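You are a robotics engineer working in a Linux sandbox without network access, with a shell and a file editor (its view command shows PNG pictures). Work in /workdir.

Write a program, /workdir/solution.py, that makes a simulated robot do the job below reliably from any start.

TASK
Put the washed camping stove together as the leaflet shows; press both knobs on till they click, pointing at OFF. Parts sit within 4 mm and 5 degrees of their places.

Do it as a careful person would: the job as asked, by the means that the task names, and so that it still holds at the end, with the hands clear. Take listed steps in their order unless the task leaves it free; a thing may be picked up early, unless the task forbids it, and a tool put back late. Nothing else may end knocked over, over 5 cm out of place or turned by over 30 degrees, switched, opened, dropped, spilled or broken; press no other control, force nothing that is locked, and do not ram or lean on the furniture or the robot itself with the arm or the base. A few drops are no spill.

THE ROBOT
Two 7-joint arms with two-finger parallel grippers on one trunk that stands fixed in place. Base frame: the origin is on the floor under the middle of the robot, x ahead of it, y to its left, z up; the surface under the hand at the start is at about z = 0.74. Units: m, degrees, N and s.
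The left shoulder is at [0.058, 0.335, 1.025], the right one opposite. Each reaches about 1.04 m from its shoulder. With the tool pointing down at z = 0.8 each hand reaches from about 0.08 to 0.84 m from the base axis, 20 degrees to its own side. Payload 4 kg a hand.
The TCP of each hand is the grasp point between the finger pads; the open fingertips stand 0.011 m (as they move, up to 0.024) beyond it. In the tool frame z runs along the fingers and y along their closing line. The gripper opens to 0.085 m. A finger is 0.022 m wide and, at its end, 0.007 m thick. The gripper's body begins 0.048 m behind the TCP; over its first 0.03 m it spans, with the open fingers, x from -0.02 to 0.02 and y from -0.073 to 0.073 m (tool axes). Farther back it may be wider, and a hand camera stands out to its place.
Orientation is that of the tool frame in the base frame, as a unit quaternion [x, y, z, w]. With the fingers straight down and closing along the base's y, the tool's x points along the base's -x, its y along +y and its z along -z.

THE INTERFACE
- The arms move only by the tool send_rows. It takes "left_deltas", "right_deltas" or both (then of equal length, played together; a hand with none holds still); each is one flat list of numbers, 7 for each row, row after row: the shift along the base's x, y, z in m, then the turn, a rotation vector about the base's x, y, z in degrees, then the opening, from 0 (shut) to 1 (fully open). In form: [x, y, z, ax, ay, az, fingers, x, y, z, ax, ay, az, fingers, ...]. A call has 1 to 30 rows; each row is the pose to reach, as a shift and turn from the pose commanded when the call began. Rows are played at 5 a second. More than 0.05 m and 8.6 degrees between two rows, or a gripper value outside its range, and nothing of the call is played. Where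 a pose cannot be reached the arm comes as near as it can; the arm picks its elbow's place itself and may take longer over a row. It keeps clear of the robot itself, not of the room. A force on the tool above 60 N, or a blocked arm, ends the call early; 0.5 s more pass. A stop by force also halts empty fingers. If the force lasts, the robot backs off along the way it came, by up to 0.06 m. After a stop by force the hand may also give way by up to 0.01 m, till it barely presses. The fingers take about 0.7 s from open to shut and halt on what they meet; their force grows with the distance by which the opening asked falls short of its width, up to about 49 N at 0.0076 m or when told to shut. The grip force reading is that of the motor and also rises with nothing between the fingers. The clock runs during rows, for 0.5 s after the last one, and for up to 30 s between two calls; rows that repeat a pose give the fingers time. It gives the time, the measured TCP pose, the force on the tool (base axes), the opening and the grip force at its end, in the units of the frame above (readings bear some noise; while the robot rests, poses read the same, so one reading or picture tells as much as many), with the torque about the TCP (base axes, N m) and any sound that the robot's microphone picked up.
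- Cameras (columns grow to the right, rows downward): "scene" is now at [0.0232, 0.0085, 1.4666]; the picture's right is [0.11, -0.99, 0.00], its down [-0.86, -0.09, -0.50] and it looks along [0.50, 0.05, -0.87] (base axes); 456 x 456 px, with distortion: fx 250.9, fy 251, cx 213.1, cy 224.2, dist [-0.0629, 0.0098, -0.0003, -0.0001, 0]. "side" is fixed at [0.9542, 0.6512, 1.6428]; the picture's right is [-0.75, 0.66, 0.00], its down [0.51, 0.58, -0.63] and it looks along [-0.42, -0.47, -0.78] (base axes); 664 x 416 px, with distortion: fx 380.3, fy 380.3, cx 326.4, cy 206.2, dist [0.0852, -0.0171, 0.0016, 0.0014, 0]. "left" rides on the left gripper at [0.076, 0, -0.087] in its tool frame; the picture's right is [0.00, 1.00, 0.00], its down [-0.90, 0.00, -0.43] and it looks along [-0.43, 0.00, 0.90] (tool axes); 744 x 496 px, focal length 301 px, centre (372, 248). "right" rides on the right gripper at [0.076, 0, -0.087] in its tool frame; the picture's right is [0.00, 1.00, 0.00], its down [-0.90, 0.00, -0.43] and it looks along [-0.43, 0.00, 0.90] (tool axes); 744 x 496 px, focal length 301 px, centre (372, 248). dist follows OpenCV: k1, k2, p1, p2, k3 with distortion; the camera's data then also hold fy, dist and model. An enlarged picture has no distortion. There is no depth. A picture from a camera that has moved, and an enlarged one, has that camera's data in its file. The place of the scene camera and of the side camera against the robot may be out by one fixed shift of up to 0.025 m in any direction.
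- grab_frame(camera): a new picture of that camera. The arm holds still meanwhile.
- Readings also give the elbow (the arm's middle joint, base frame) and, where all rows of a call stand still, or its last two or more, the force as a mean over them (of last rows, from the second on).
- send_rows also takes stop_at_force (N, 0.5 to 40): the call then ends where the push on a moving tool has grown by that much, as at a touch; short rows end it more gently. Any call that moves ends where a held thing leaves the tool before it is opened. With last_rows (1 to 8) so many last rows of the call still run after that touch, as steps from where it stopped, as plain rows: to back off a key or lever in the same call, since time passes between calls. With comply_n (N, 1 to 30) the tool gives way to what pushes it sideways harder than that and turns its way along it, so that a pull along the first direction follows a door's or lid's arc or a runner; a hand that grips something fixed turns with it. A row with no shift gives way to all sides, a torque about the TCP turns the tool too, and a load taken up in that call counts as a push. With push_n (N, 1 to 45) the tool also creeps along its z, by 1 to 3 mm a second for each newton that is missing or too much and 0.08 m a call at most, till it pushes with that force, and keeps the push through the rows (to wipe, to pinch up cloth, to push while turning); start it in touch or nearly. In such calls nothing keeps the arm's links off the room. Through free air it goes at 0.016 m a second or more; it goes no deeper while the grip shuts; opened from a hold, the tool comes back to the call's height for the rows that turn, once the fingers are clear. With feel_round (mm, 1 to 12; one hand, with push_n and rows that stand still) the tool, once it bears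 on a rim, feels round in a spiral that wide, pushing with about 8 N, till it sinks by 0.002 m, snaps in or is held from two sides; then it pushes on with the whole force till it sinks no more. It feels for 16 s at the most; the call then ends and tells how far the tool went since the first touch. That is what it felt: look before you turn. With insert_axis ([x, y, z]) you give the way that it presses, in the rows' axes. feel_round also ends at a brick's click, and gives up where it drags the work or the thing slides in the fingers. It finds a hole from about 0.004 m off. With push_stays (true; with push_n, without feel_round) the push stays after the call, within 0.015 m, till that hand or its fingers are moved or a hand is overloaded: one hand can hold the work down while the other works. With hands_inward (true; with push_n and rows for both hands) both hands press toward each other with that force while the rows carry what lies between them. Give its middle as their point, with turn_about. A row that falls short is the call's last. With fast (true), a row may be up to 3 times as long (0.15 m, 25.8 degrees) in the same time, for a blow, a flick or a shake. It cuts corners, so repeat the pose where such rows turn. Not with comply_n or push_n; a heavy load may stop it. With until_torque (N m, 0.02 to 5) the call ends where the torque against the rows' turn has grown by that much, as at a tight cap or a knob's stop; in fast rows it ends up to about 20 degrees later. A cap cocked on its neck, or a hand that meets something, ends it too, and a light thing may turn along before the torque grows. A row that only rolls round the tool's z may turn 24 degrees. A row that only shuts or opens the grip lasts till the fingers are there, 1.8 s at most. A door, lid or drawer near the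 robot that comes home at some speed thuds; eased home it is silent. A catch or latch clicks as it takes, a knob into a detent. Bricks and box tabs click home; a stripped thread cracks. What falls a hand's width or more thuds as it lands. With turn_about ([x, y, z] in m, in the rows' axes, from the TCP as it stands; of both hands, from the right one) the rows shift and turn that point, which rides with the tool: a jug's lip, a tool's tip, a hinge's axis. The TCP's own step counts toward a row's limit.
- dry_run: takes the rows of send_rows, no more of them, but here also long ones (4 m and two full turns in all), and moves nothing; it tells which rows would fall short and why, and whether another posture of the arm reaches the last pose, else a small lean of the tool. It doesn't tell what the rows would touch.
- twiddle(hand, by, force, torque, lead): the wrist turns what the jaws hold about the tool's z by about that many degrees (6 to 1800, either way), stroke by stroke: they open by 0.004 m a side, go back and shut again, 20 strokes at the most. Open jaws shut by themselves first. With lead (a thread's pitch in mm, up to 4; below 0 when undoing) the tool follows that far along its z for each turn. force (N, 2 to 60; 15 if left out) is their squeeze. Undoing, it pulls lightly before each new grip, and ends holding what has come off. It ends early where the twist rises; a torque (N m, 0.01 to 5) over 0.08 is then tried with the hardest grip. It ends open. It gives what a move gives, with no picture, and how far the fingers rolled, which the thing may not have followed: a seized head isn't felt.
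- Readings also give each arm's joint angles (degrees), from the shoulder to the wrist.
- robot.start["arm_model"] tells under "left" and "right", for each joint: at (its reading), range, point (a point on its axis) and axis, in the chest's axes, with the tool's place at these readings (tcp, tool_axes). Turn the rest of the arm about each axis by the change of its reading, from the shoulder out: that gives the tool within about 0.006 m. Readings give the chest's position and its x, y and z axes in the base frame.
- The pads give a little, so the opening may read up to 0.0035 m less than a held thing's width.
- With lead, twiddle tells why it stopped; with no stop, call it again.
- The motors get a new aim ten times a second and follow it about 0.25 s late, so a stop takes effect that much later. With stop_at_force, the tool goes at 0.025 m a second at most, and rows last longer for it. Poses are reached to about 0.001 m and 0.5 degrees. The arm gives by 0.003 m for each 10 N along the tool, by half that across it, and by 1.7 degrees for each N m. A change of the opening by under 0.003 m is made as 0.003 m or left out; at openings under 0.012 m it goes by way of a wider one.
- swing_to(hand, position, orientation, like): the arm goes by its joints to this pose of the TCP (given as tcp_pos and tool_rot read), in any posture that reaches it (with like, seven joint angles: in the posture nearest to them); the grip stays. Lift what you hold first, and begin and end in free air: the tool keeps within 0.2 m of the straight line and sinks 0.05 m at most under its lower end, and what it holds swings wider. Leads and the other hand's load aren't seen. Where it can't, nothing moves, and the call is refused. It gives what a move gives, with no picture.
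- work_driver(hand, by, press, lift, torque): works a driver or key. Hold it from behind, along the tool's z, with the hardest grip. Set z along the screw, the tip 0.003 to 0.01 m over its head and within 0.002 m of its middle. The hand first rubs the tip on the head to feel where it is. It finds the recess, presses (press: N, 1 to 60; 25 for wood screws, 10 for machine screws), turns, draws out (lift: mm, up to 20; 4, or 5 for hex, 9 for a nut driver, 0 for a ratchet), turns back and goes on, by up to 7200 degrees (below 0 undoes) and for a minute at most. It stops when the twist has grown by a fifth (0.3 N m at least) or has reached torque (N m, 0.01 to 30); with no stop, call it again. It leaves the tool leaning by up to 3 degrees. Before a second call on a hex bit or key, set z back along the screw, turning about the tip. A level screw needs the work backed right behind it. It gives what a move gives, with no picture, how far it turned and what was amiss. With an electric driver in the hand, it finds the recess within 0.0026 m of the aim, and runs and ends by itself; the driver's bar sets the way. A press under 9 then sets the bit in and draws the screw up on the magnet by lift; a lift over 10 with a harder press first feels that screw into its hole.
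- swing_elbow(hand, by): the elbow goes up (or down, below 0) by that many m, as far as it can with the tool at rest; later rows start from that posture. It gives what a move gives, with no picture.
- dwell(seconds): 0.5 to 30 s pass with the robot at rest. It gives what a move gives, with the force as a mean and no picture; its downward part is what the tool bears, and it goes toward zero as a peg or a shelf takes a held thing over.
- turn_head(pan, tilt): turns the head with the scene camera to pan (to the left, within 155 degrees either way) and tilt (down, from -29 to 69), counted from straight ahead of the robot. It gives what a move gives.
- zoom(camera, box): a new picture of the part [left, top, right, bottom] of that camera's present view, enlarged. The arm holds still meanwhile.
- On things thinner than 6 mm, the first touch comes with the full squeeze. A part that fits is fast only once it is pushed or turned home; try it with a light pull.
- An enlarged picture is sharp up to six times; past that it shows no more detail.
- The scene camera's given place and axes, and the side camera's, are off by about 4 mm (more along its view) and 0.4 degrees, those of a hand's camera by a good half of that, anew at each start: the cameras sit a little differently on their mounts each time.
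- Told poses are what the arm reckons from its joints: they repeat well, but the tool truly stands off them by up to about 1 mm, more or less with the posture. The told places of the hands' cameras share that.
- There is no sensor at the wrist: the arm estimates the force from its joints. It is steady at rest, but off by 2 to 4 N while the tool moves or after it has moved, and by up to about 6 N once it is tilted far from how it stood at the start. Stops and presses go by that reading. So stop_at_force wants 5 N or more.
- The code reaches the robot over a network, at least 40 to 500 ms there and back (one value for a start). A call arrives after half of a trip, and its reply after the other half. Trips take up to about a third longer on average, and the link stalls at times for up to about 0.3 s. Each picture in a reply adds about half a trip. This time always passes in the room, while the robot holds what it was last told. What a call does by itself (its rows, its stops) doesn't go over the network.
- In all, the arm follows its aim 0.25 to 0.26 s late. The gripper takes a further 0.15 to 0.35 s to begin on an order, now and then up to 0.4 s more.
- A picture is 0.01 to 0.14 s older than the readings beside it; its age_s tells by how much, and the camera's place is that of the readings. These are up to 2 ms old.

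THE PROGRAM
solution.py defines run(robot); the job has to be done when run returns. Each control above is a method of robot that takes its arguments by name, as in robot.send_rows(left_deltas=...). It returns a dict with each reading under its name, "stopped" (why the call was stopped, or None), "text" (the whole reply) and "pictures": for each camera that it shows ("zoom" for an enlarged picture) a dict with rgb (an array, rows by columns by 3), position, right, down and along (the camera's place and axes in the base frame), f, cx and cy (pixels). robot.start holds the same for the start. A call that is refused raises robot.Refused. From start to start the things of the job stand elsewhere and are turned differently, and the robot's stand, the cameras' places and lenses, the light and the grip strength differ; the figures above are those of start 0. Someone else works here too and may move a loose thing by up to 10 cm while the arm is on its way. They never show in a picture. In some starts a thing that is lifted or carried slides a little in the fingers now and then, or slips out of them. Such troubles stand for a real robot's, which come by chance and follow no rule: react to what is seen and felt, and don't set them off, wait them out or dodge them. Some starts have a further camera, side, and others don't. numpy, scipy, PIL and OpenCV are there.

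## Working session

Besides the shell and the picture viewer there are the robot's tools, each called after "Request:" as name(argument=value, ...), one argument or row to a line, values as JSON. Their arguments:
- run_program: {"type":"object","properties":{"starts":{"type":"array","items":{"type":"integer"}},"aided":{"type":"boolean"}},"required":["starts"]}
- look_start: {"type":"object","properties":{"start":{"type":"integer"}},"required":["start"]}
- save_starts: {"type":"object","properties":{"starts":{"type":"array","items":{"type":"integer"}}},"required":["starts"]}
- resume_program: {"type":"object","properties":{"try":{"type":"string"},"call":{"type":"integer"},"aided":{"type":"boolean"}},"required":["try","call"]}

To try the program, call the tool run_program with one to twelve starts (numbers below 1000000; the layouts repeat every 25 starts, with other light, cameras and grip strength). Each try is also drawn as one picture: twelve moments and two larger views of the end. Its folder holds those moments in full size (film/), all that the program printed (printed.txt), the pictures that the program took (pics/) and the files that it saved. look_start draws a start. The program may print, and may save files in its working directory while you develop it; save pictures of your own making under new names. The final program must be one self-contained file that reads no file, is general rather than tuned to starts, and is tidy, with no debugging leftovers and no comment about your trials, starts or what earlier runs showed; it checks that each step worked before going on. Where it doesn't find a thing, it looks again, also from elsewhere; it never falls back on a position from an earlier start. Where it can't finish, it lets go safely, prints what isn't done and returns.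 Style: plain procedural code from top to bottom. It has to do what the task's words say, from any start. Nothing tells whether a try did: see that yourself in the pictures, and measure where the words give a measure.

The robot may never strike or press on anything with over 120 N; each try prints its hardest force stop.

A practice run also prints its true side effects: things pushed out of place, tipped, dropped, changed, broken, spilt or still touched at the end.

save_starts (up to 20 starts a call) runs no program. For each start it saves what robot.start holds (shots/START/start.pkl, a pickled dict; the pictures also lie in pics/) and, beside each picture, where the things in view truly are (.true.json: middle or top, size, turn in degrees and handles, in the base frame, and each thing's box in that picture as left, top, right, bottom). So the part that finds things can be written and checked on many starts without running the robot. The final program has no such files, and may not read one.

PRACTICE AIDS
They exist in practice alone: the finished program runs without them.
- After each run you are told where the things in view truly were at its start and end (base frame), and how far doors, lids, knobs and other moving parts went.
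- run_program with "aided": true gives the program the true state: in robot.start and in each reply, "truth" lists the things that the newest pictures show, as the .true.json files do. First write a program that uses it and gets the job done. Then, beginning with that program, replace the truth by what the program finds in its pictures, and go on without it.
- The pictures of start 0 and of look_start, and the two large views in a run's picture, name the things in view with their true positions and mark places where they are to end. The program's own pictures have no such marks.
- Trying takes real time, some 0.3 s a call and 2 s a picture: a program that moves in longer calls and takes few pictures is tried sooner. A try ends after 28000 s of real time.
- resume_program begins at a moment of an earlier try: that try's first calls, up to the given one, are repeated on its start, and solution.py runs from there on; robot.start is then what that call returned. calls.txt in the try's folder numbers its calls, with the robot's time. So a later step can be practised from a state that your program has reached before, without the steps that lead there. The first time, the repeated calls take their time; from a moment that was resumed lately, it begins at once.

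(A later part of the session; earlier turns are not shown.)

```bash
        feel_down(hand, part.kind.entry + 14, 8)
        let_go(hand, part.kind)
    else:
        world.carried = None
        world.robot.dwell(seconds=1)
        search(part, tool_pose(hand) @ way.held)


def fit_part(part):
    if part.pose is None:
        survey()
    if part.pose is None:
        raise Trouble("it is not to be found")
    way = take(part)
    if way is None:
        return
    seat = put(part, way)
    let_go(way.hand, part.kind)
    if not check_seat(part, way.hand, seat):
        return
    if part.kind is KNOB:
        press_knob(part, way.hand)
        if not check_seat(part, way.hand, seat @ shift(z=-1)):
            return
    part.done = True


def name_of(part):
    return f"{part.kind.name} ({'left' if part.side > 0 else 'right'})"


def run(robot):
    set_up(robot)
    world.carried = None
    try:
        survey()
        for part in world.parts:
            for _ in range(8):
                try:
                    fit_part(part)
                except Trouble as trouble:
                    print(f"{name_of(part)}: {trouble}")
                    if world.carried:
                        put_away()
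                if part.done:
                    break
            else:
                raise Trouble(f"giving up on the {name_of(part)}")
    except Trouble as trouble:
        print(trouble)
    for hand in HANDS:
        park(hand)
    left = [name_of(part) for part in world.parts if not part.done]
    print("Not done: " + ", ".join(left) if left else "The stove is put together.")
E
cat > src/z_log.py <<'E'


import pickle as _pk, sys as _sys, time as _time
np.set_printoptions(suppress=True,precision=1,linewidth=200)
_prepare=prepare; _n=[0]; _run=run
_TN={'knob':'stove knob'}
def _true(kind,near):
    T=getattr(world,'truth',None) or []
    c=[t for t in T if t['name']==_TN.get(kind.name,kind.name)]
    if not c: return ''
    t=min(c,key=lambda t:norm(np.array(t['centre'][:2])*1e3-place_of(near)[:2]))
    e=middle_of(kind,near)-np.array(t['centre'])*1e3
    return 'err %s'%e+(' yaw %.1f'%wrap(yaw_of(near)-t['yaw']-(45 if kind is PAN else 90),kind.symmetry) if kind.symmetry>10 else '')+' tilt %.1f/%s'%(tilt_of(near),t['tilt'])
class _Spy:
    def __init__(s,r): s._r=r; s.start=r.start; s.Refused=r.Refused
    def __getattr__(s,k):
        def f(**kw):
            r=getattr(s._r,k)(**kw)
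            if r.get('pictures'):
                T=r.get('truth'); world.truth=T['things'] if isinstance(T,dict) else T
            for l in r['text'].split('\n'):
                if 'heard' in l: print('   [%s (%r) at %s in %s]'%(l,r.get('heard'),r.get('clock'),_sys._getframe(2).f_code.co_name))
            if r.get('stopped') and 'stop_at_force' not in kw: print('   STOPPED',r['stopped'],r.get('clock'),[(h,np.round(np.multiply(r[h+'_tcp_pos'],1e3))) for h in HANDS if h+'_deltas' in kw])
            return r
        return f
def _stack():
    f=_sys._getframe(1); names=[]; part=None
    while f:
        if f.f_code.co_name[0] not in '_<' and f.f_globals is globals(): names.append(f.f_code.co_name)
        if part is None and f.f_code.co_name in ('fit_part','put_away','search') : part=f.f_locals.get('part')
        f=f.f_back
    return names,part
def prepare(shot,hand,tool,opening):
    d={k:v for k,v in shot.items() if k!='rgb'}; d['png']=cv2.imencode('.png',shot['rgb'])[1]
    names,part=_stack()
    tag=names[2]+(' '+part.kind.name if part else '')
    state=dict(camera={h:vars(c).copy() for h,c in world.camera.items()},stove=world.stove,parts=[(p.pose,p.stand,p.done) for p in world.parts],part=part and [p is part for p in world.parts].index(True),held=getattr(world,'carried',None) and world.carried.way.held)
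    _pk.dump(dict(shot=d,hand=hand,tool=tool,opening=opening,truth=getattr(world,'truth',None),tag=tag,clock=world.reading['clock'],state=state),open('pic%03d.pkl'%_n[0],'wb')); _n[0]+=1
    return _prepare(shot,hand,tool,opening)
def _wrap(name,after):
    fn=globals()[name]
    def _g(*a,**k):
        r=fn(*a,**k); after(r,*a); return r
    globals()[name]=_g
_last=[None]
_wrap('locate',lambda r,*a:_last.__setitem__(0,r))
def _q(): return '#%03d q%.2f'%(_n[0]-1,_last[0].quality)
_wrap('calibrate',lambda r,h:print('calib',h,_q(),place_of(world.camera[h].mount)))
_wrap('find_stove',lambda r,p:print('stove',r,None if world.stove is None else (place_of(world.stove),round(yaw_of(world.stove),2)),[round(c.tint,2) for c in world.camera.values()]))
_wrap('find_parts',lambda r,p:print('found #%03d'%(_n[0]-1),'; '.join('%s %s'%(''.join(w[0] for w in q.kind.name.split()),'MISSING' if q.pose is None else place_of(q.pose)[:2].round()) for q in world.parts if not q.done)))
_wrap('plan',lambda r,p,g:print('==',name_of(p),'t=%.0f'%world.reading['clock'],r and (r.hand,'lean %.0f'%tilt_of(turn('x',180)@r.grasp),'cost %.1f'%r.cost)))
_wrap('look_closely',lambda r,h,p:print('  low',_q(),'NOT THERE' if r is None else (place_of(r)-place_of(p.pose),_true(p.kind,r))))
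_wrap('look_in_hand',lambda r,p,w:print('  hand',_q(),'w %.1f'%grip_width(w.hand),step_of(w.grasp@w.held),_true(p.kind,tool_pose(w.hand)@w.held)))
_wrap('look_at_seat',lambda r,p,h:print('  seat',_q(),step_of(inv(seat_of(p))@r)[[0,1,5]]))
_wrap('check_seat',lambda r,p,h,s:print('  check',_q(),'ok' if r else 'BAD',step_of(inv(s)@_last[0].pose),_true(p.kind,p.pose)))
def _fd(r,h,*a):
    f=_sys._getframe(2); L=f.f_locals
    if 'tool' in L: print('  down in',f.f_code.co_name,r,place_of(tool_pose(h))-place_of(L['tool']),'F',world.reading[h+'_force']) if r or f.f_code.co_name!='take' else None
_wrap('feel_down',_fd)
_rise=rise
def rise(hand,*a):
    f=_sys._getframe(1)
    if f.f_code.co_name=='press_knob': print('  pressed',world.reading[hand+'_force'],place_of(tool_pose(hand))-place_of(f.f_locals['tool']))
    return _rise(hand,*a)
def run(robot):
    import io,contextlib,traceback
    with open('log.txt','w') as f, contextlib.redirect_stdout(f):
        try: _run(_Spy(robot))
        except Exception: traceback.print_exc(file=f)
        print('END t=%.0f cpu=%.0f'%(world.reading['clock'],_time.process_time()))
    print(''.join(open('log.txt').readlines()[-2:]))
E
cat > build.sh <<'E'
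#!/bin/sh
cd /workdir/src
if [ "$1" = clean ]; then cat [a-y]_*.py > ../solution.py; else cat [a-z]_*.py > ../solution.py; fi
python3 -m py_compile ../solution.py
E
chmod +x build.sh; ./build.sh; ls src
```

```text
  | clock: 356.6 | left_tcp_pos: [0.5703, 0.0177, 0.8446] | left_force: [-13.3, 8.6, 40.0] | left_mean force: [-13.05, 8.33, 38.72] | left_grip_width: 0.0 | heard: snap
  | clock: 378.2 | left_tcp_pos: [0.5701, 0.0815, 0.8444] | left_force: [-13.6, 7.6, 40.7] | left_mean force: [-13.08, 7.12, 39.06] | left_grip_width: 0.0 | heard: snap
a_head.py
b_kinds.py
c_motion.py
d_pic.py
e_plan.py
f_find.py
g_job.py
z_log.py
```

```bash
cd /workdir && ls && cat build.sh && wc -l src/* && cat src/a_head.py src/b_kinds.py
```

```text
__pycache__
ba0.py
build.sh
cache
cal.pkl
ds.py
g1.npy
g1.py
g2.py
g3.py
g4.py
g5.py
g6.py
geo.py
lay.py
lib0.py
lib1.py
m.png
m1.png
mech.py
mech0.py
mont.py
o_bodyL.png
o_bodyS.png
o_capL.png
o_capS.png
o_drip.png
o_flameL.png
o_flameS.png
o_knob.png
o_knob2.png
o_pan.png
o_rim.png
o_shield.png
o_slot.png
o_slot2.png
o_spindle.png
pics
plantest.py
q.py
runs
shots
solution.py
src
start0
t1.py
truthlib.py
tune.py
v1.py
v2.py
v3.py
v4.py
v5.py
v6.py
v7.py
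v8.py
vt.py
#!/bin/sh
cd /workdir/src
if [ "$1" = clean ]; then cat [a-y]_*.py > ../solution.py; else cat [a-z]_*.py > ../solution.py; fi
python3 -m py_compile ../solution.py
  115 src/a_head.py
  158 src/b_kinds.py
  141 src/c_motion.py
  196 src/d_pic.py
  124 src/e_plan.py
  157 src/f_find.py
  207 src/g_job.py
   71 src/z_log.py
 1169 total
"""Put the camping stove together in the leaflet's order.

Lengths are in millimetres and angles in degrees.  Poses are 4 x 4 matrices in the base frame; a part's own frame has
its origin in the middle of its underside.  The stove's frame lies on the deck, midway between the two jets.
"""
from types import SimpleNamespace as Record

import cv2
import numpy as np
from numpy.linalg import inv, norm
from scipy.spatial.transform import Rotation

HANDS = ("left", "right")
SIDE = {"left": 1, "right": -1}
SHOULDER = {hand: np.array([60.0, 330.0 * SIDE[hand], 1025.0]) for hand in HANDS}
UPPER_ARM, FOREARM, WRIST_TO_TCP = 421.0, 314.0, 309.5
FULL_OPENING = 85.0
CAMERA_PLACE = np.array([76.0, 0.0, -87.0])
TABLE, DECK = 740.0, 798.0
JET_Y, SPINDLE_X, SPINDLE_Y, CHANNEL_X, CHANNEL_Y = 95.0, -104.0, 32.0, -10.0, 186.3

world = Record()


class Trouble(Exception):
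    """A step did not work out; the message tells how."""


# ---------------------------------------------------------------- geometry

def sin(angle):
    return np.sin(np.radians(angle))


def cos(angle):
    return np.cos(np.radians(angle))


def wrap(angle, period=360):
    return (angle + period / 2) % period - period / 2


def shift(x=0.0, y=0.0, z=0.0):
    pose = np.eye(4)
    pose[:3, 3] = x, y, z
    return pose


def turn(axis, angle):
    pose = np.eye(4)
    pose[:3, :3] = Rotation.from_euler(axis, angle, degrees=True).as_matrix()
    return pose


def frame(position, yaw=0.0):
    return shift(*position) @ turn("z", yaw)


def motion(step):
    """The pose made by a shift and a rotation vector; or many of them."""
    pose = np.tile(np.eye(4), (*step.shape[:-1], 1, 1))
    pose[..., :3, 3] = step[..., :3]
    pose[..., :3, :3] = Rotation.from_rotvec(step[..., 3:], degrees=True).as_matrix()
    return pose


def step_of(pose):
    return np.r_[place_of(pose), Rotation.from_matrix(pose[:3, :3]).as_rotvec(degrees=True)]


def unit(vectors):
    return vectors / norm(vectors, axis=-1, keepdims=True)


def apply(pose, points):
    """Points (n x 3) moved by one pose or by each of many."""
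    return points @ np.swapaxes(pose[..., :3, :3], -1, -2) + pose[..., None, :3, 3]


def place_of(pose):
    return pose[..., :3, 3]


def yaw_of(pose):
    return np.degrees(np.arctan2(pose[..., 1, 0], pose[..., 0, 0]))


def tilt_of(pose):
    return np.degrees(np.arccos(np.clip(pose[2, 2], -1, 1)))


def gap_between(a, b):
    """Level distance of two poses."""
    return norm(place_of(a)[:2] - place_of(b)[:2])


def stance(lean, roll=0.0):
    """The tool pointing down with its camera ahead, the fingers leaning forward."""
    return turn("x", roll) @ turn("y", -lean) @ turn("x", 180)


def heading_of(tool):
    return np.degrees(np.arctan2(tool[..., 0, 1], -tool[..., 1, 1]))


def bearing(hand, position):
    offset = position - SHOULDER[hand]
    return np.degrees(np.arctan2(offset[..., 1], offset[..., 0]))


def tip_length(opening):
    """How far the fingertips stand beyond the TCP."""
    return np.sqrt(57.5 ** 2 - (opening / 2 - 5.65) ** 2) - 33.0


# ---------------------------------------------------------------- what the things look like

UP, OUT, IN = (0, 1), (1, 0), (-1, 0)
ANY, DARK, WARM, PLAIN = range(4)


def circle(radius, z, face=UP, count=48):
    """A round edge, seen where the face (outward, upward) is turned to the camera.

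    Each row holds a point, the edge's direction there and the face's normal.
    """
    angle = (np.arange(count) + 0.5) * 360 / count
    out, up = np.c_[cos(angle), sin(angle), 0 * angle], np.array([0, 0, 1])
    return np.stack([radius * out + z * up, np.cross(up, out), face[0] * out + face[1] * up], axis=1)


def line(start, end, count, face=(0, 0, 1)):
    start, end = np.array(start, float), np.array(end, float)
    return np.array([[start + (i + 0.5) / count * (end - start), unit(end - start), face] for i in range(count)])


def drum(radius, bottom, top, count=48):
    """The outline of an upright cylinder."""
    return np.vstack([circle(radius, top, IN, count), circle(radius, bottom, OUT, count)])


def moved(pose, edges):
    edges = edges @ pose[:3, :3].T
    edges[:, 0] += place_of(pose)
    return edges


def make_shape(edges, paint, spots):
    """The edges of a thing, and some spots on it that have the given paint."""
    return Record(edges=np.vstack(edges), paint=paint, spots=np.vstack(spots)[:, 0])


def drip_shape():
    return make_shape([circle(56.7, 14.3, UP, 72), circle(53.55, 13.8, UP, 72), circle(27.9, 1)], PLAIN, [circle(36, 2, UP, 12)])


def body_shape(radius):
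    return make_shape([circle(radius - 1.05, 20), circle(radius - 0.1, 1, OUT), circle(15.9, 20), circle(10.4, 13.5, UP, 24)],
                      PLAIN, [circle(radius / 2 + 7.5, 20, UP, 12)])


def flame_shape(radius):
    return make_shape([drum(radius - 0.1, 5.6, 16), circle(12.9, 16, UP, 36)], WARM, [circle(radius / 2 + 5, 16, UP, 12)])


def cap_shape(radius):
    return make_shape([drum(radius, 5.6, 12.1, 64)], DARK, [circle(radius - 5, 12, UP, 9), circle(6, 15, UP, 3)])


def knob_shape():
    return make_shape([circle(14.05, 21, UP, 24), circle(17.9, -0.3, OUT), circle(15.5, 19.3, IN)], DARK, [circle(10, 21, UP, 12)])


def pointer_shape():
    edges = [line((2, 1.42 * side, 21), (12.5, 1.42 * side, 21), 16) for side in (1, -1)]
    return make_shape(edges + [line((1, -1, 21), (1, 1, 21), 4)], PLAIN, [line((3, 0, 21), (13, 0, 21), 6)])


def pan_shape():
    return make_shape([drum(68.05, 0, 6.9, 96), circle(61, 6.9, OUT, 96), circle(61, 0, IN, 96)], DARK, [circle(64.5, 3, UP, 24)])


def arms_shape():
    arm = np.vstack([line((27, 2.5 * side, z), (57, 2.5 * side, z), 8, (0, way * side, 0))
                     for side in (1, -1) for z, way in ((54.7, -1), (49, 1))]
                    + [line((24.5, -1.5, z), (24.5, 1.5, z), 2, (way, 0, 0)) for z, way in ((54.7, 1), (49, -1))])
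    spins = [turn("z", angle) for angle in range(0, 360, 90)]
    return make_shape([moved(spin, arm) for spin in spins], DARK, [moved(spin, line((26, 0, 52), (64, 0, 52), 4)) for spin in spins])


def sheet_shape():
    """A wind shield; its ends show only from the side."""
    edges = [line((-54, 1.2 * side, 84.6), (54, 1.2 * side, 84.6), 16, (0, -side, 0.05)) for side in (1, -1)]
    for end in (1, -1):
        for side in (1, -1):
            edges += [line((75 * end, 0, 30), (75 * end, 0, 64), 6, (0, side, -0.2)),
                      line((59 * end, 0, 83), (73 * end, 0, 69), 5, (0, side, -0.2))]
    return make_shape(edges, ANY, [line((-50, 0, 60), (50, 0, 60), 4)])


def stand_shape():
    """A wind shield in its wooden stand."""
    edges = [sheet_shape().edges]
    for side in (1, -1):
        edges += [line((-84, 18.2 * side, 24.5), (84, 18.2 * side, 24.5), 20, (0, side, 0.3)),
                  line((-84, 18.2 * side, -4), (84, 18.2 * side, -4), 20, (0, side, -0.1)),
                  line((84.2 * side, -18, 24.5), (84.2 * side, 18, 24.5), 12, (-side, 0, 0)),
                  line((84.2 * side, -18, -4), (84.2 * side, 18, -4), 12, (side, 0, 0))]
    return make_shape(edges, WARM, [line((-80, y, 20), (80, y, 20), 6) for y in (-11, 11)])


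def jet_shape():
    return make_shape([circle(25.5, 5, UP, 64), circle(8.05, 18.2, UP, 32), circle(9.9, 16.3, IN, 32)], WARM, [circle(17, 5, UP, 12)])


def spindle_shape():
    return make_shape([drum(8.95, 0, 2, 36), circle(2, 14, UP, 16), circle(3, 13, IN, 16)], WARM, [circle(6.5, 2, UP, 8)])


def channel_shape():
    sides = [line((-76, y * side, z), (76, y * side, z), 24, face) for side in (1, -1)
             for y, z, face in ((5.7, 22.2, (0, -side, 0)), (2.4, 22.2, (0, 0, 1)), (5.7, -0.4, (0, side, 0)))]
    ends = [line((x * side, -y, z), (x * side, y, z), 8, face) for side in (1, -1)
            for x, y, z, face in ((80.3, 5, 22.2, (-side, 0, 0)), (76.4, 1.5, 22.2, (0, 0, 1)), (80.3, 5, -0.4, (side, 0, 0)))]
    return make_shape(sides + ends, DARK, [line((-76, 0, 22), (76, 0, 22), 12)])


def stove_shape():
    burner = np.vstack([drum(26.9, 0.3, 3.6), circle(71.3, 4.6, UP, 64)])
    edges, spots = [], []
    for side in (1, -1):
        channel = shift(CHANNEL_X, CHANNEL_Y * side)
        edges += [moved(shift(0, JET_Y * side), burner), moved(channel, channel_shape().edges[::2]),
                  moved(shift(SPINDLE_X, SPINDLE_Y * side), drum(8.8, -0.5, 1.9, 24))]
        spots.append(moved(channel, line((-76, 0, 15), (76, 0, 15), 12)))
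    return make_shape(edges, DARK, spots)


def finger_shape(opening):
    """The two pads as the hand's camera sees them, in the tool frame."""
    ends = [((-11, 0, -28), (-11, 0, -7)), ((-6, 0, 0), (6, 0, 0)), ((9.56, 1, -1.44), (9.56, 6, -1.44)),
            ((11, 6.5, -34), (11, 6.5, -6)), ((11, 1.43, -34), (11, 1.43, -6)), ((11, 2, -37.5), (11, 6, -37.5)),
            ((0, 0, -25), (0, 0, -4))]
    ends = np.add(ends, (0, opening / 2, tip_length(opening)))
    pads = [[line(*pair * (1, side, 1), 10, (1, 0, 0)) for pair in ends] for side in (1, -1)]
    return make_shape(pads[0][:-1] + pads[1][:-1], DARK, [pad[-1] for pad in pads])


def make_kind(name, count, outline, radius, height, width, holds, seat, entry, marks=None, gap=6, symmetry=10, grip_step=10):
    """A kind of part.

    outline, marks: the shapes that show its place and its turn; width: what the fingers span when they hold it;
    holds: where the fingertips take it (x, y, z, roll); seat: its height above the deck when it is on; entry: how far
    it sinks from first meeting the stove; gap: the room left beside each finger; symmetry, grip_step: the steps in
    which it may be turned on its seat and in the hand.
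    """
    kind = Record(**locals())
    kind.shape = Record(**{**vars(outline), "edges": np.vstack([outline.edges, marks.edges])}) if marks else outline
    return kind


SIZES = (("large", 28), ("small", 20))
DRIP = make_kind("drip ring", 2, drip_shape(), 57, 14, 4, [(0, 52.8, 7, -9), (0, -52.8, 7, 9)], 0, 14, gap=5)
BODIES = [make_kind(size + " burner body", 1, body_shape(r), r, 20, 2 * r, [(0, 0, 6, 0)], 5, 13) for size, r in SIZES]
FLAMES = [make_kind(size + " flame ring", 1, flame_shape(r + 1), r + 1, 16, 2 * r + 2, [(0, 0, 6.5, 0)], 19, 6) for size, r in SIZES]
CAPS = [make_kind(size + " burner cap", 1, cap_shape(r + 2), r + 2, 15, 2 * r + 4, [(0, 0, 6, 0)], 29, 6) for size, r in SIZES]
PAN = make_kind("pan support", 2, pan_shape(), 68.5, 56, 4.5, [(-50, 0, 38, 0)], 0, 15, arms_shape(), 8, 90, 90)
KNOB = make_kind("knob", 2, knob_shape(), 18, 21, 31.5, [(0, 0, 6, 0)], 3, 11, pointer_shape(), symmetry=360)
SHIELD = make_kind("wind shield", 2, stand_shape(), 75, 85, 3, [(0, 0, 63, 0)], 0, 24, None, 8, 180, 180)
KINDS = [DRIP, *BODIES, *FLAMES, *CAPS, PAN, KNOB, SHIELD]
STOVE, JET, SPINDLE, CHANNEL, SHEET = stove_shape(), jet_shape(), spindle_shape(), channel_shape(), sheet_shape()
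```

```bash
cd /workdir && cat src/c_motion.py src/d_pic.py
```

```text
# ---------------------------------------------------------------- moving

def tool_pose(hand):
    pose = shift(*np.multiply(world.reading[hand + "_tcp_pos"], 1000))
    pose[:3, :3] = Rotation.from_quat(world.reading[hand + "_tool_rot"]).as_matrix()
    return pose


def grip_width(hand):
    return world.reading[hand + "_grip_width"] * 1000


def push_on(hand):
    return world.reading[hand + "_force"][2]


def play(paths, **options):
    """Send the rows that lead each hand through its list of poses."""
    for hand, poses in paths.items():
        start, numbers = tool_pose(hand), []
        for pose in poses:
            rotation = Rotation.from_matrix(pose[:3, :3] @ start[:3, :3].T).as_rotvec(degrees=True)
            numbers += [*(place_of(pose) - place_of(start)) / 1000, *rotation, world.opening[hand] / FULL_OPENING]
        options[hand + "_deltas"] = [float(number) for number in numbers]
    world.reading = world.robot.send_rows(**options)
    return world.reading["stopped"]


def way_to(hand, goals, pace):
    """Poses from here through the goals, one for each row; the wrist turns the way that its last joint allows."""
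    start, poses = tool_pose(hand), []
    sense = world.wrist_sense[hand]
    likely = bearing(hand, place_of(start)) + sense * world.reading[hand + "_joint angles"][6]
    first = likely + wrap(heading_of(start) - likely)
    for goal in goals:
        ahead = bearing(hand, place_of(goal) - WRIST_TO_TCP * goal[:3, 2])
        last = ahead + wrap(heading_of(goal) - ahead)
        own = (turn("z", -first) @ start)[:3, :3]
        change = Rotation.from_matrix((turn("z", -last) @ goal)[:3, :3] @ own.T).as_rotvec(degrees=True)
        step = place_of(goal) - place_of(start)
        count = max(norm(step) / pace, np.hypot(norm(change), last - first) / 6.5)
        count = int(np.ceil(1.2 * count - 0.2)) if count > 1 else 1
        for t in np.arange(1, count + 1) / count:
            t -= 0.2 * np.sin(2 * np.pi * t) / (2 * np.pi)
            pose = frame(place_of(start) + t * step, first + t * (last - first))
            pose[:3, :3] = pose[:3, :3] @ Rotation.from_rotvec(t * change, degrees=True).as_matrix() @ own
            poses.append(pose)
        start, first = goal, last
    return poses + poses[-1:]


def travel(goals, pace=38.0):
    """Take the hands through their goals in free air."""
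    ways = {hand: way_to(hand, goals[hand], pace) for hand in goals}
    for first in range(0, max(len(way) for way in ways.values()), 24):
        parts = {hand: way[first:first + 24] or way[-1:] for hand, way in ways.items()}
        length = max(len(part) for part in parts.values())
        stopped = play({hand: part + part[-1:] * (length - len(part)) for hand, part in parts.items()})
        if stopped:
            raise Trouble(stopped)
        for hand, part in parts.items():
            if norm(place_of(tool_pose(hand)) - place_of(part[-1])) > 8:
                raise Trouble(f"the {hand} arm fell short of its goal")


def move(hand, *goals, pace=38.0):
    travel({hand: goals}, pace)


def settle(hand, goal, within):
    """Go the last bit to the goal."""
    for _ in range(3):
        if gap_between(tool_pose(hand), goal) < within:
            return
        move(hand, goal)


def feel_down(hand, depth, force, pace=4.0):
    """Sink by so much, or till something is met; tells whether it was."""
    start = tool_pose(hand)
    count = int(np.clip(np.ceil(depth / pace), 1, 30))
    poses = [shift(z=-depth * (row + 1) / count) @ start for row in range(count)]
    return bool(play({hand: poses}, stop_at_force=force))


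def set_grip(hand, opening):
    world.opening[hand] = min(opening, FULL_OPENING)
    play({hand: [tool_pose(hand)] * 3})


def cruising_height():
    """The height at which fingertips and carried parts clear everything on the table."""
    return TABLE + (132 if any(part.done and part.kind.height > 50 for part in world.parts) else 105)


def raised(pose, low_point, height):
    """The pose moved straight up or down till the given height of its lowest point has become the other."""
    return shift(z=height - low_point) @ pose


def rise(hand, below=30.0):
    """Straight up, till what hangs so far below the TCP is at cruising height."""
    pose = tool_pose(hand)
    missing = cruising_height() + below - pose[2, 3]
    if missing < 1:
        return
    # After a push the arm's aim lies lower than the hand, so the first try may end short.
    for _ in range(2):
        goal = raised(pose, 0, missing)
        if goal[2, 3] - tool_pose(hand)[2, 3] > 2:
            stopped = play({hand: way_to(hand, [goal], 25.0)})
            if stopped:
                raise Trouble(stopped)


def cross_to(hand, goal, pace=38.0):
    """Over the table to the goal, passing in front of the leaflet."""
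    start, goals = tool_pose(hand), []
    limit = world.stove[0, 3] + 20
    if abs(start[1, 3] - goal[1, 3]) > 60:
        if start[0, 3] > limit + 30:
            goals.append(shift(x=limit - start[0, 3]) @ start)
        if goal[0, 3] > limit + 30:
            goals.append(shift(x=limit - goal[0, 3]) @ goal)
    move(hand, *goals, goal, pace=pace)


def rest_pose(hand):
    return frame((330, 560 * SIDE[hand], 1050), 35 * SIDE[hand]) @ stance(0)


def park(hand):
    if gap_between(tool_pose(hand), rest_pose(hand)) > 20:
        rise(hand, 60)
        cross_to(hand, rest_pose(hand))


def make_room_for(hand):
    park("left" if hand == "right" else "right")


# ---------------------------------------------------------------- pictures

def take_picture(hand, spot=None, radius=0.0):
    """The hand camera's whole view, or an enlarged one of so much round a spot."""
    tool, camera = tool_pose(hand), world.camera[hand]
    if spot is None:
        shot = world.robot.grab_frame(camera=hand)["pictures"][hand]
    else:
        local = apply(inv(tool @ camera.mount), spot[None])[0]
        half = camera.size / camera.size[1] * np.clip(camera.focus * radius / local[2], 42, camera.size[1] / 2 - 1)
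        middle = np.clip(camera.size / 2 + camera.focus * local[:2] / local[2], half, camera.size - half)
        shot = world.robot.zoom(camera=hand, box=[int(v) for v in (*middle - half, *middle + half)])["pictures"]["zoom"]
    return prepare(shot, hand, tool, grip_width(hand))


def prepare(shot, hand, tool, opening):
    """A picture with its camera's data, and with a map of where the fingers leave it free."""
    colour = cv2.GaussianBlur(shot["rgb"].astype(np.float32), (0, 0), 0.8)
    picture = Record(hand=hand, tool=tool, pose=tool @ world.camera[hand].mount, focus=shot["f"], colour=colour,
                     centre=np.array([shot["cx"], shot["cy"]]), size=np.array(colour.shape[1::-1]), layers={})
    picture.free = np.pad(np.ones(np.subtract(colour.shape[:2], 6), np.float32), 3)
    half, tip = opening / 2, tip_length(opening)
    pieces = ([(11.5, half - 0.5, half + 7.5, tip), (11.5, half - 0.5, half + 7.5, tip - 38)],
              [(8.5, half, half + 11, tip - 7), (8.5, half, half + 16, tip - 14), (13, half, half + 18, tip - 38)],
              [(20, half - 1, half + 14, tip - 44), (15, half, half + 32, tip - 46), (20, 0, 66 + half / 4, -82)])
    for side in (1, -1):
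        for piece in pieces:
            corners = np.array([(x * a, y * side, z) for x, *ys, z in piece for y in ys for a in (1, -1)])
            cv2.fillConvexPoly(picture.free, cv2.convexHull(project(picture, apply(tool, corners)).astype(np.int32)), 0)
    return picture


def project(picture, points):
    return to_pixels(picture, apply(inv(picture.pose), points))


def to_pixels(picture, local):
    return picture.centre - 0.5 + picture.focus * local[..., :2] / np.maximum(local[..., 2:], 10)


def pixel_size(picture, points):
    """How many millimetres a pixel covers at these points."""
    return max(np.median((points - place_of(picture.pose)) @ picture.pose[:3, 2]), 10) / picture.focus


def sample(image, pixels):
    return cv2.remap(image, pixels.astype(np.float32), None, cv2.INTER_LINEAR)


def warmth_of(colour):
    return np.log((colour[..., 0] + 15) / (colour[..., 2] + 15))


def layers_of(picture, shrink):
    """The picture made smaller, as layers: the share of each paint, then its edges with their directions doubled."""
    if shrink not in picture.layers:
        colour, free = (cv2.resize(image, None, fx=1 / shrink, fy=1 / shrink, interpolation=cv2.INTER_AREA)
                        for image in (picture.colour, picture.free))
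        smooth = np.log((cv2.GaussianBlur(colour, (0, 0), 0.8) if shrink > 1 else colour) + 15)
        slope = (cv2.Sobel(smooth, -1, 1, 0) + 1j * cv2.Sobel(smooth, -1, 0, 1)) / 8
        edges = (slope ** 2).mean(axis=2) / ((np.abs(slope) ** 2).mean(axis=2) + 0.014 ** 2)
        bright = np.log(colour + 15).mean(axis=2)
        bright -= np.percentile(bright[free >= np.median(free)], 70)
        warm = np.clip((warmth_of(colour) - world.camera[picture.hand].tint - 0.1) / 0.1, 0, 1)
        dark = np.clip((-0.3 - bright) / 0.25, 0, 1) * (1 - warm)
        layers = np.dstack([np.ones_like(free), dark, warm, 1 - dark - warm, edges.real, edges.imag])
        picture.layers[shrink] = np.pad(layers * (free > 0.99)[..., None], ((1, 1), (1, 1), (0, 0))).astype(np.float32)
    return picture.layers[shrink]


# ---------------------------------------------------------------- matching shapes to pictures

def agreement(shape, picture, poses, grain, stride=1):
    """For each pose, how well the shape's edges and paint show in the picture: about 1 at best, about 0 by chance."""
    points, ways, faces = np.moveaxis(shape.edges[::stride].astype(np.float32), 1, 0)
    views = (inv(picture.pose) @ poses).astype(np.float32)
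    shrink = int(np.clip(round(0.6 * grain / pixel_size(picture, place_of(poses))), 1, 12))
    layers = layers_of(picture, shrink)

    def read(pixels):
        cells = np.clip((pixels + 0.5) / shrink + 1, 0, np.subtract(layers.shape[1::-1], 1)).astype(int)
        return layers[cells[..., 1], cells[..., 0]]

    eyes = -np.einsum("kij,ki->kj", views[:, :3, :3], place_of(views))
    facing = eyes @ faces.T > (points * faces).sum(axis=1)
    pixels = to_pixels(picture, apply(views, points))
    way = (to_pixels(picture, apply(views, points + ways)) - pixels) @ (1, 1j) + 1e-9
    way = (way / np.abs(way)) ** 2
    found, spots = read(pixels) * facing[..., None], read(to_pixels(picture, apply(views, shape.spots)))
    edges = -(found[..., 4] * way.real + found[..., 5] * way.imag).sum(axis=1)
    edges /= np.maximum(found[..., ANY].sum(axis=1), 0.6 * facing.sum(axis=1) + 1)
    paint = (spots[..., shape.paint].sum(axis=1) + 0.25) / (spots[..., ANY].sum(axis=1) + 0.5)
    return edges * (0.25 + 0.75 * paint)


def edge_offsets(picture, edges, reach):
    """The visible edge points, the ways across them, how far along these the picture has its edge, and how clearly."""
    eye = place_of(picture.pose)
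    points, ways, faces = np.moveaxis(edges, 1, 0)
    across = unit(np.cross(ways, points - eye))
    size = pixel_size(picture, points)
    reach = max(reach, 1.5 * size)
    count = int(np.ceil(reach / size)) + 2
    offsets = size * np.arange(-count, count + 1)
    pixels = project(picture, points[:, None] + offsets[:, None] * across[:, None])
    along = (project(picture, points + size * ways) - project(picture, points))[:, None]
    profile = sum(sample(picture.colour, pixels + step * along) for step in (-1.5, 0, 1.5)) / 3
    slope = np.sqrt(((profile[:, 2:] - profile[:, :-2]) ** 2).mean(axis=2)) / 2
    before, middle, after = slope[:, :-2], slope[:, 1:-1], slope[:, 2:]
    contrast = middle / (profile[:, 2:-2].mean(axis=2) + 15) * ((middle >= before) & (middle > after))
    best = np.arange(len(points)), (np.sqrt(contrast) * np.exp(-(offsets[2:-2] / reach) ** 2)).argmax(axis=1)
    before, middle, after = before[best], middle[best], after[best]
    offset = offsets[2:-2][best[1]] + size * np.clip((before - after) / np.minimum(before - 2 * middle + after, -1e-6), -1, 1) / 2
    seen = sample(picture.free, pixels[:, [count - 3, count + 3]]).min(axis=1) > 0.99
    seen &= ((eye - points) * faces).sum(axis=1) > 0
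    return points[seen], across[seen], offset[seen], np.clip(contrast[best] / 0.02 - 0.3, 0, 1)[seen], size


def refine(shape, picture, pose, spread, reach, prior):
    """The pose at which the shape's edges lie best on those of the picture, and the share of them that do.

    The spread tells how far it may differ from the prior pose, along and about its own axes.
    """
    spread = np.array(spread, float)
    for narrowing in (1, 1, 0.7, 0.5, 0.4, 0.3, 0.25, 0.2):
        points, across, offset, trust, size = edge_offsets(picture, moved(pose, shape.edges), reach * narrowing)
        levers = np.radians(np.cross(points - place_of(pose), across))
        rows = spread * np.c_[across @ pose[:3, :3], levers @ pose[:3, :3]]
        weight = trust / (1 + (offset / max(reach * narrowing / 2, 0.7 * size)) ** 2) ** 2 / (0.3 ** 2 + size ** 2)
        drift = step_of(inv(prior) @ pose) / np.maximum(spread, 1e-3) * (spread > 0)
        step = np.linalg.solve(np.eye(6) + rows.T @ (weight[:, None] * rows), rows.T @ (weight * offset) - drift)
        pose = pose @ motion(spread * step)
    hits = (trust > 0.3) & (np.abs(offset) < 0.35 + size)
    return pose, hits.sum() / max(len(hits), 0.25 * len(shape.edges))


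def poses_round(middle, reach, step, turns=(0,)):
    """A level grid of poses round the given one, each with these turns."""
    xs, ys = (step * np.arange(-(extent // step), extent // step + 1) for extent in np.broadcast_to(reach, 2))
    poses = np.tile(np.array([middle @ turn("z", angle) for angle in turns]), (len(xs), len(ys), 1, 1, 1))
    poses[..., 0, 3] += xs[:, None, None]
    poses[..., 1, 3] += ys[:, None]
    return poses.reshape(-1, 4, 4)


def scatter(pose, spread, count):
    """Poses strewn round the given one, some close by and some as far as the spread suggests."""
    steps = np.random.default_rng(0).normal(size=(count, 6)) * np.linspace(0, 1.3, count)[:, None] ** 0.5
    return pose @ motion(steps * spread)


def best_poses(shape, picture, poses, grain, count, apart):
    """So many of the poses that agree best with the picture and are not close to each other, with their scores."""
    if len(poses) > 3000:
        stride = max(len(shape.edges) // 30, 1)
        rough = np.concatenate([agreement(shape, picture, poses[first:first + 10000], grain, stride)
                                for first in range(0, len(poses), 10000)])
        poses = poses[np.argsort(-rough)[:1200]]
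    scores, chosen = agreement(shape, picture, poses, grain), []
    while len(chosen) < count and scores.max() > -1:
        chosen.append(Record(pose=poses[scores.argmax()], score=scores.max(), picture=picture))
        scores[norm(place_of(poses) - place_of(chosen[-1].pose), axis=1) < apart] = -1
    return chosen


def locate(shape, picture, poses, grain, spread, prior=None):
    """The best fit that starts from one of the poses.  Its quality is near 1 when the thing is plainly there."""
    fits = best_poses(shape, picture, poses, grain, 4, 1.6 * grain)
    for fit in fits:
        fit.pose, share = refine(shape, picture, fit.pose, spread, 1.4 * grain, fit.pose if prior is None else prior)
        fit.quality = (share + agreement(shape, picture, fit.pose[None], grain)[0]) / 2
    return max(fits, key=lambda fit: fit.quality)


def add_turn(kind, fit, grain, spread):
    """The fit of a round outline, with the turn that the marks on the part show."""
    if kind.marks is None:
        return fit
    turns = wrap(np.arange(72) * kind.symmetry / 72, kind.symmetry)
    turned = best_poses(kind.marks, fit.picture, poses_round(fit.pose, 0, 1, turns), grain, 1, 1)[0]
    return locate(kind.shape, fit.picture, turned.pose[None], grain, (*spread[:5], 10))


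def pin_down(kind, picture, pose, reach, grain):
    """The fit of a part that stands level within this reach of the pose."""
    turns = np.arange(-6, 6.1, 1.5) if kind is SHIELD else (0,)
    spread = (reach, reach, 0.4, 0, 0, 10 if kind is SHIELD else 0)
    return add_turn(kind, locate(kind.outline, picture, poses_round(pose, reach, grain, turns), grain, spread), grain, spread)


def pin_loosely(kind, picture, pose, spread, count=6000):
    """The fit of a part that may also lie higher, lower or tilted."""
    fit = locate(kind.outline, picture, scatter(pose, spread, count), 1.2, spread, pose)
    return add_turn(kind, fit, 1.2, spread)
```

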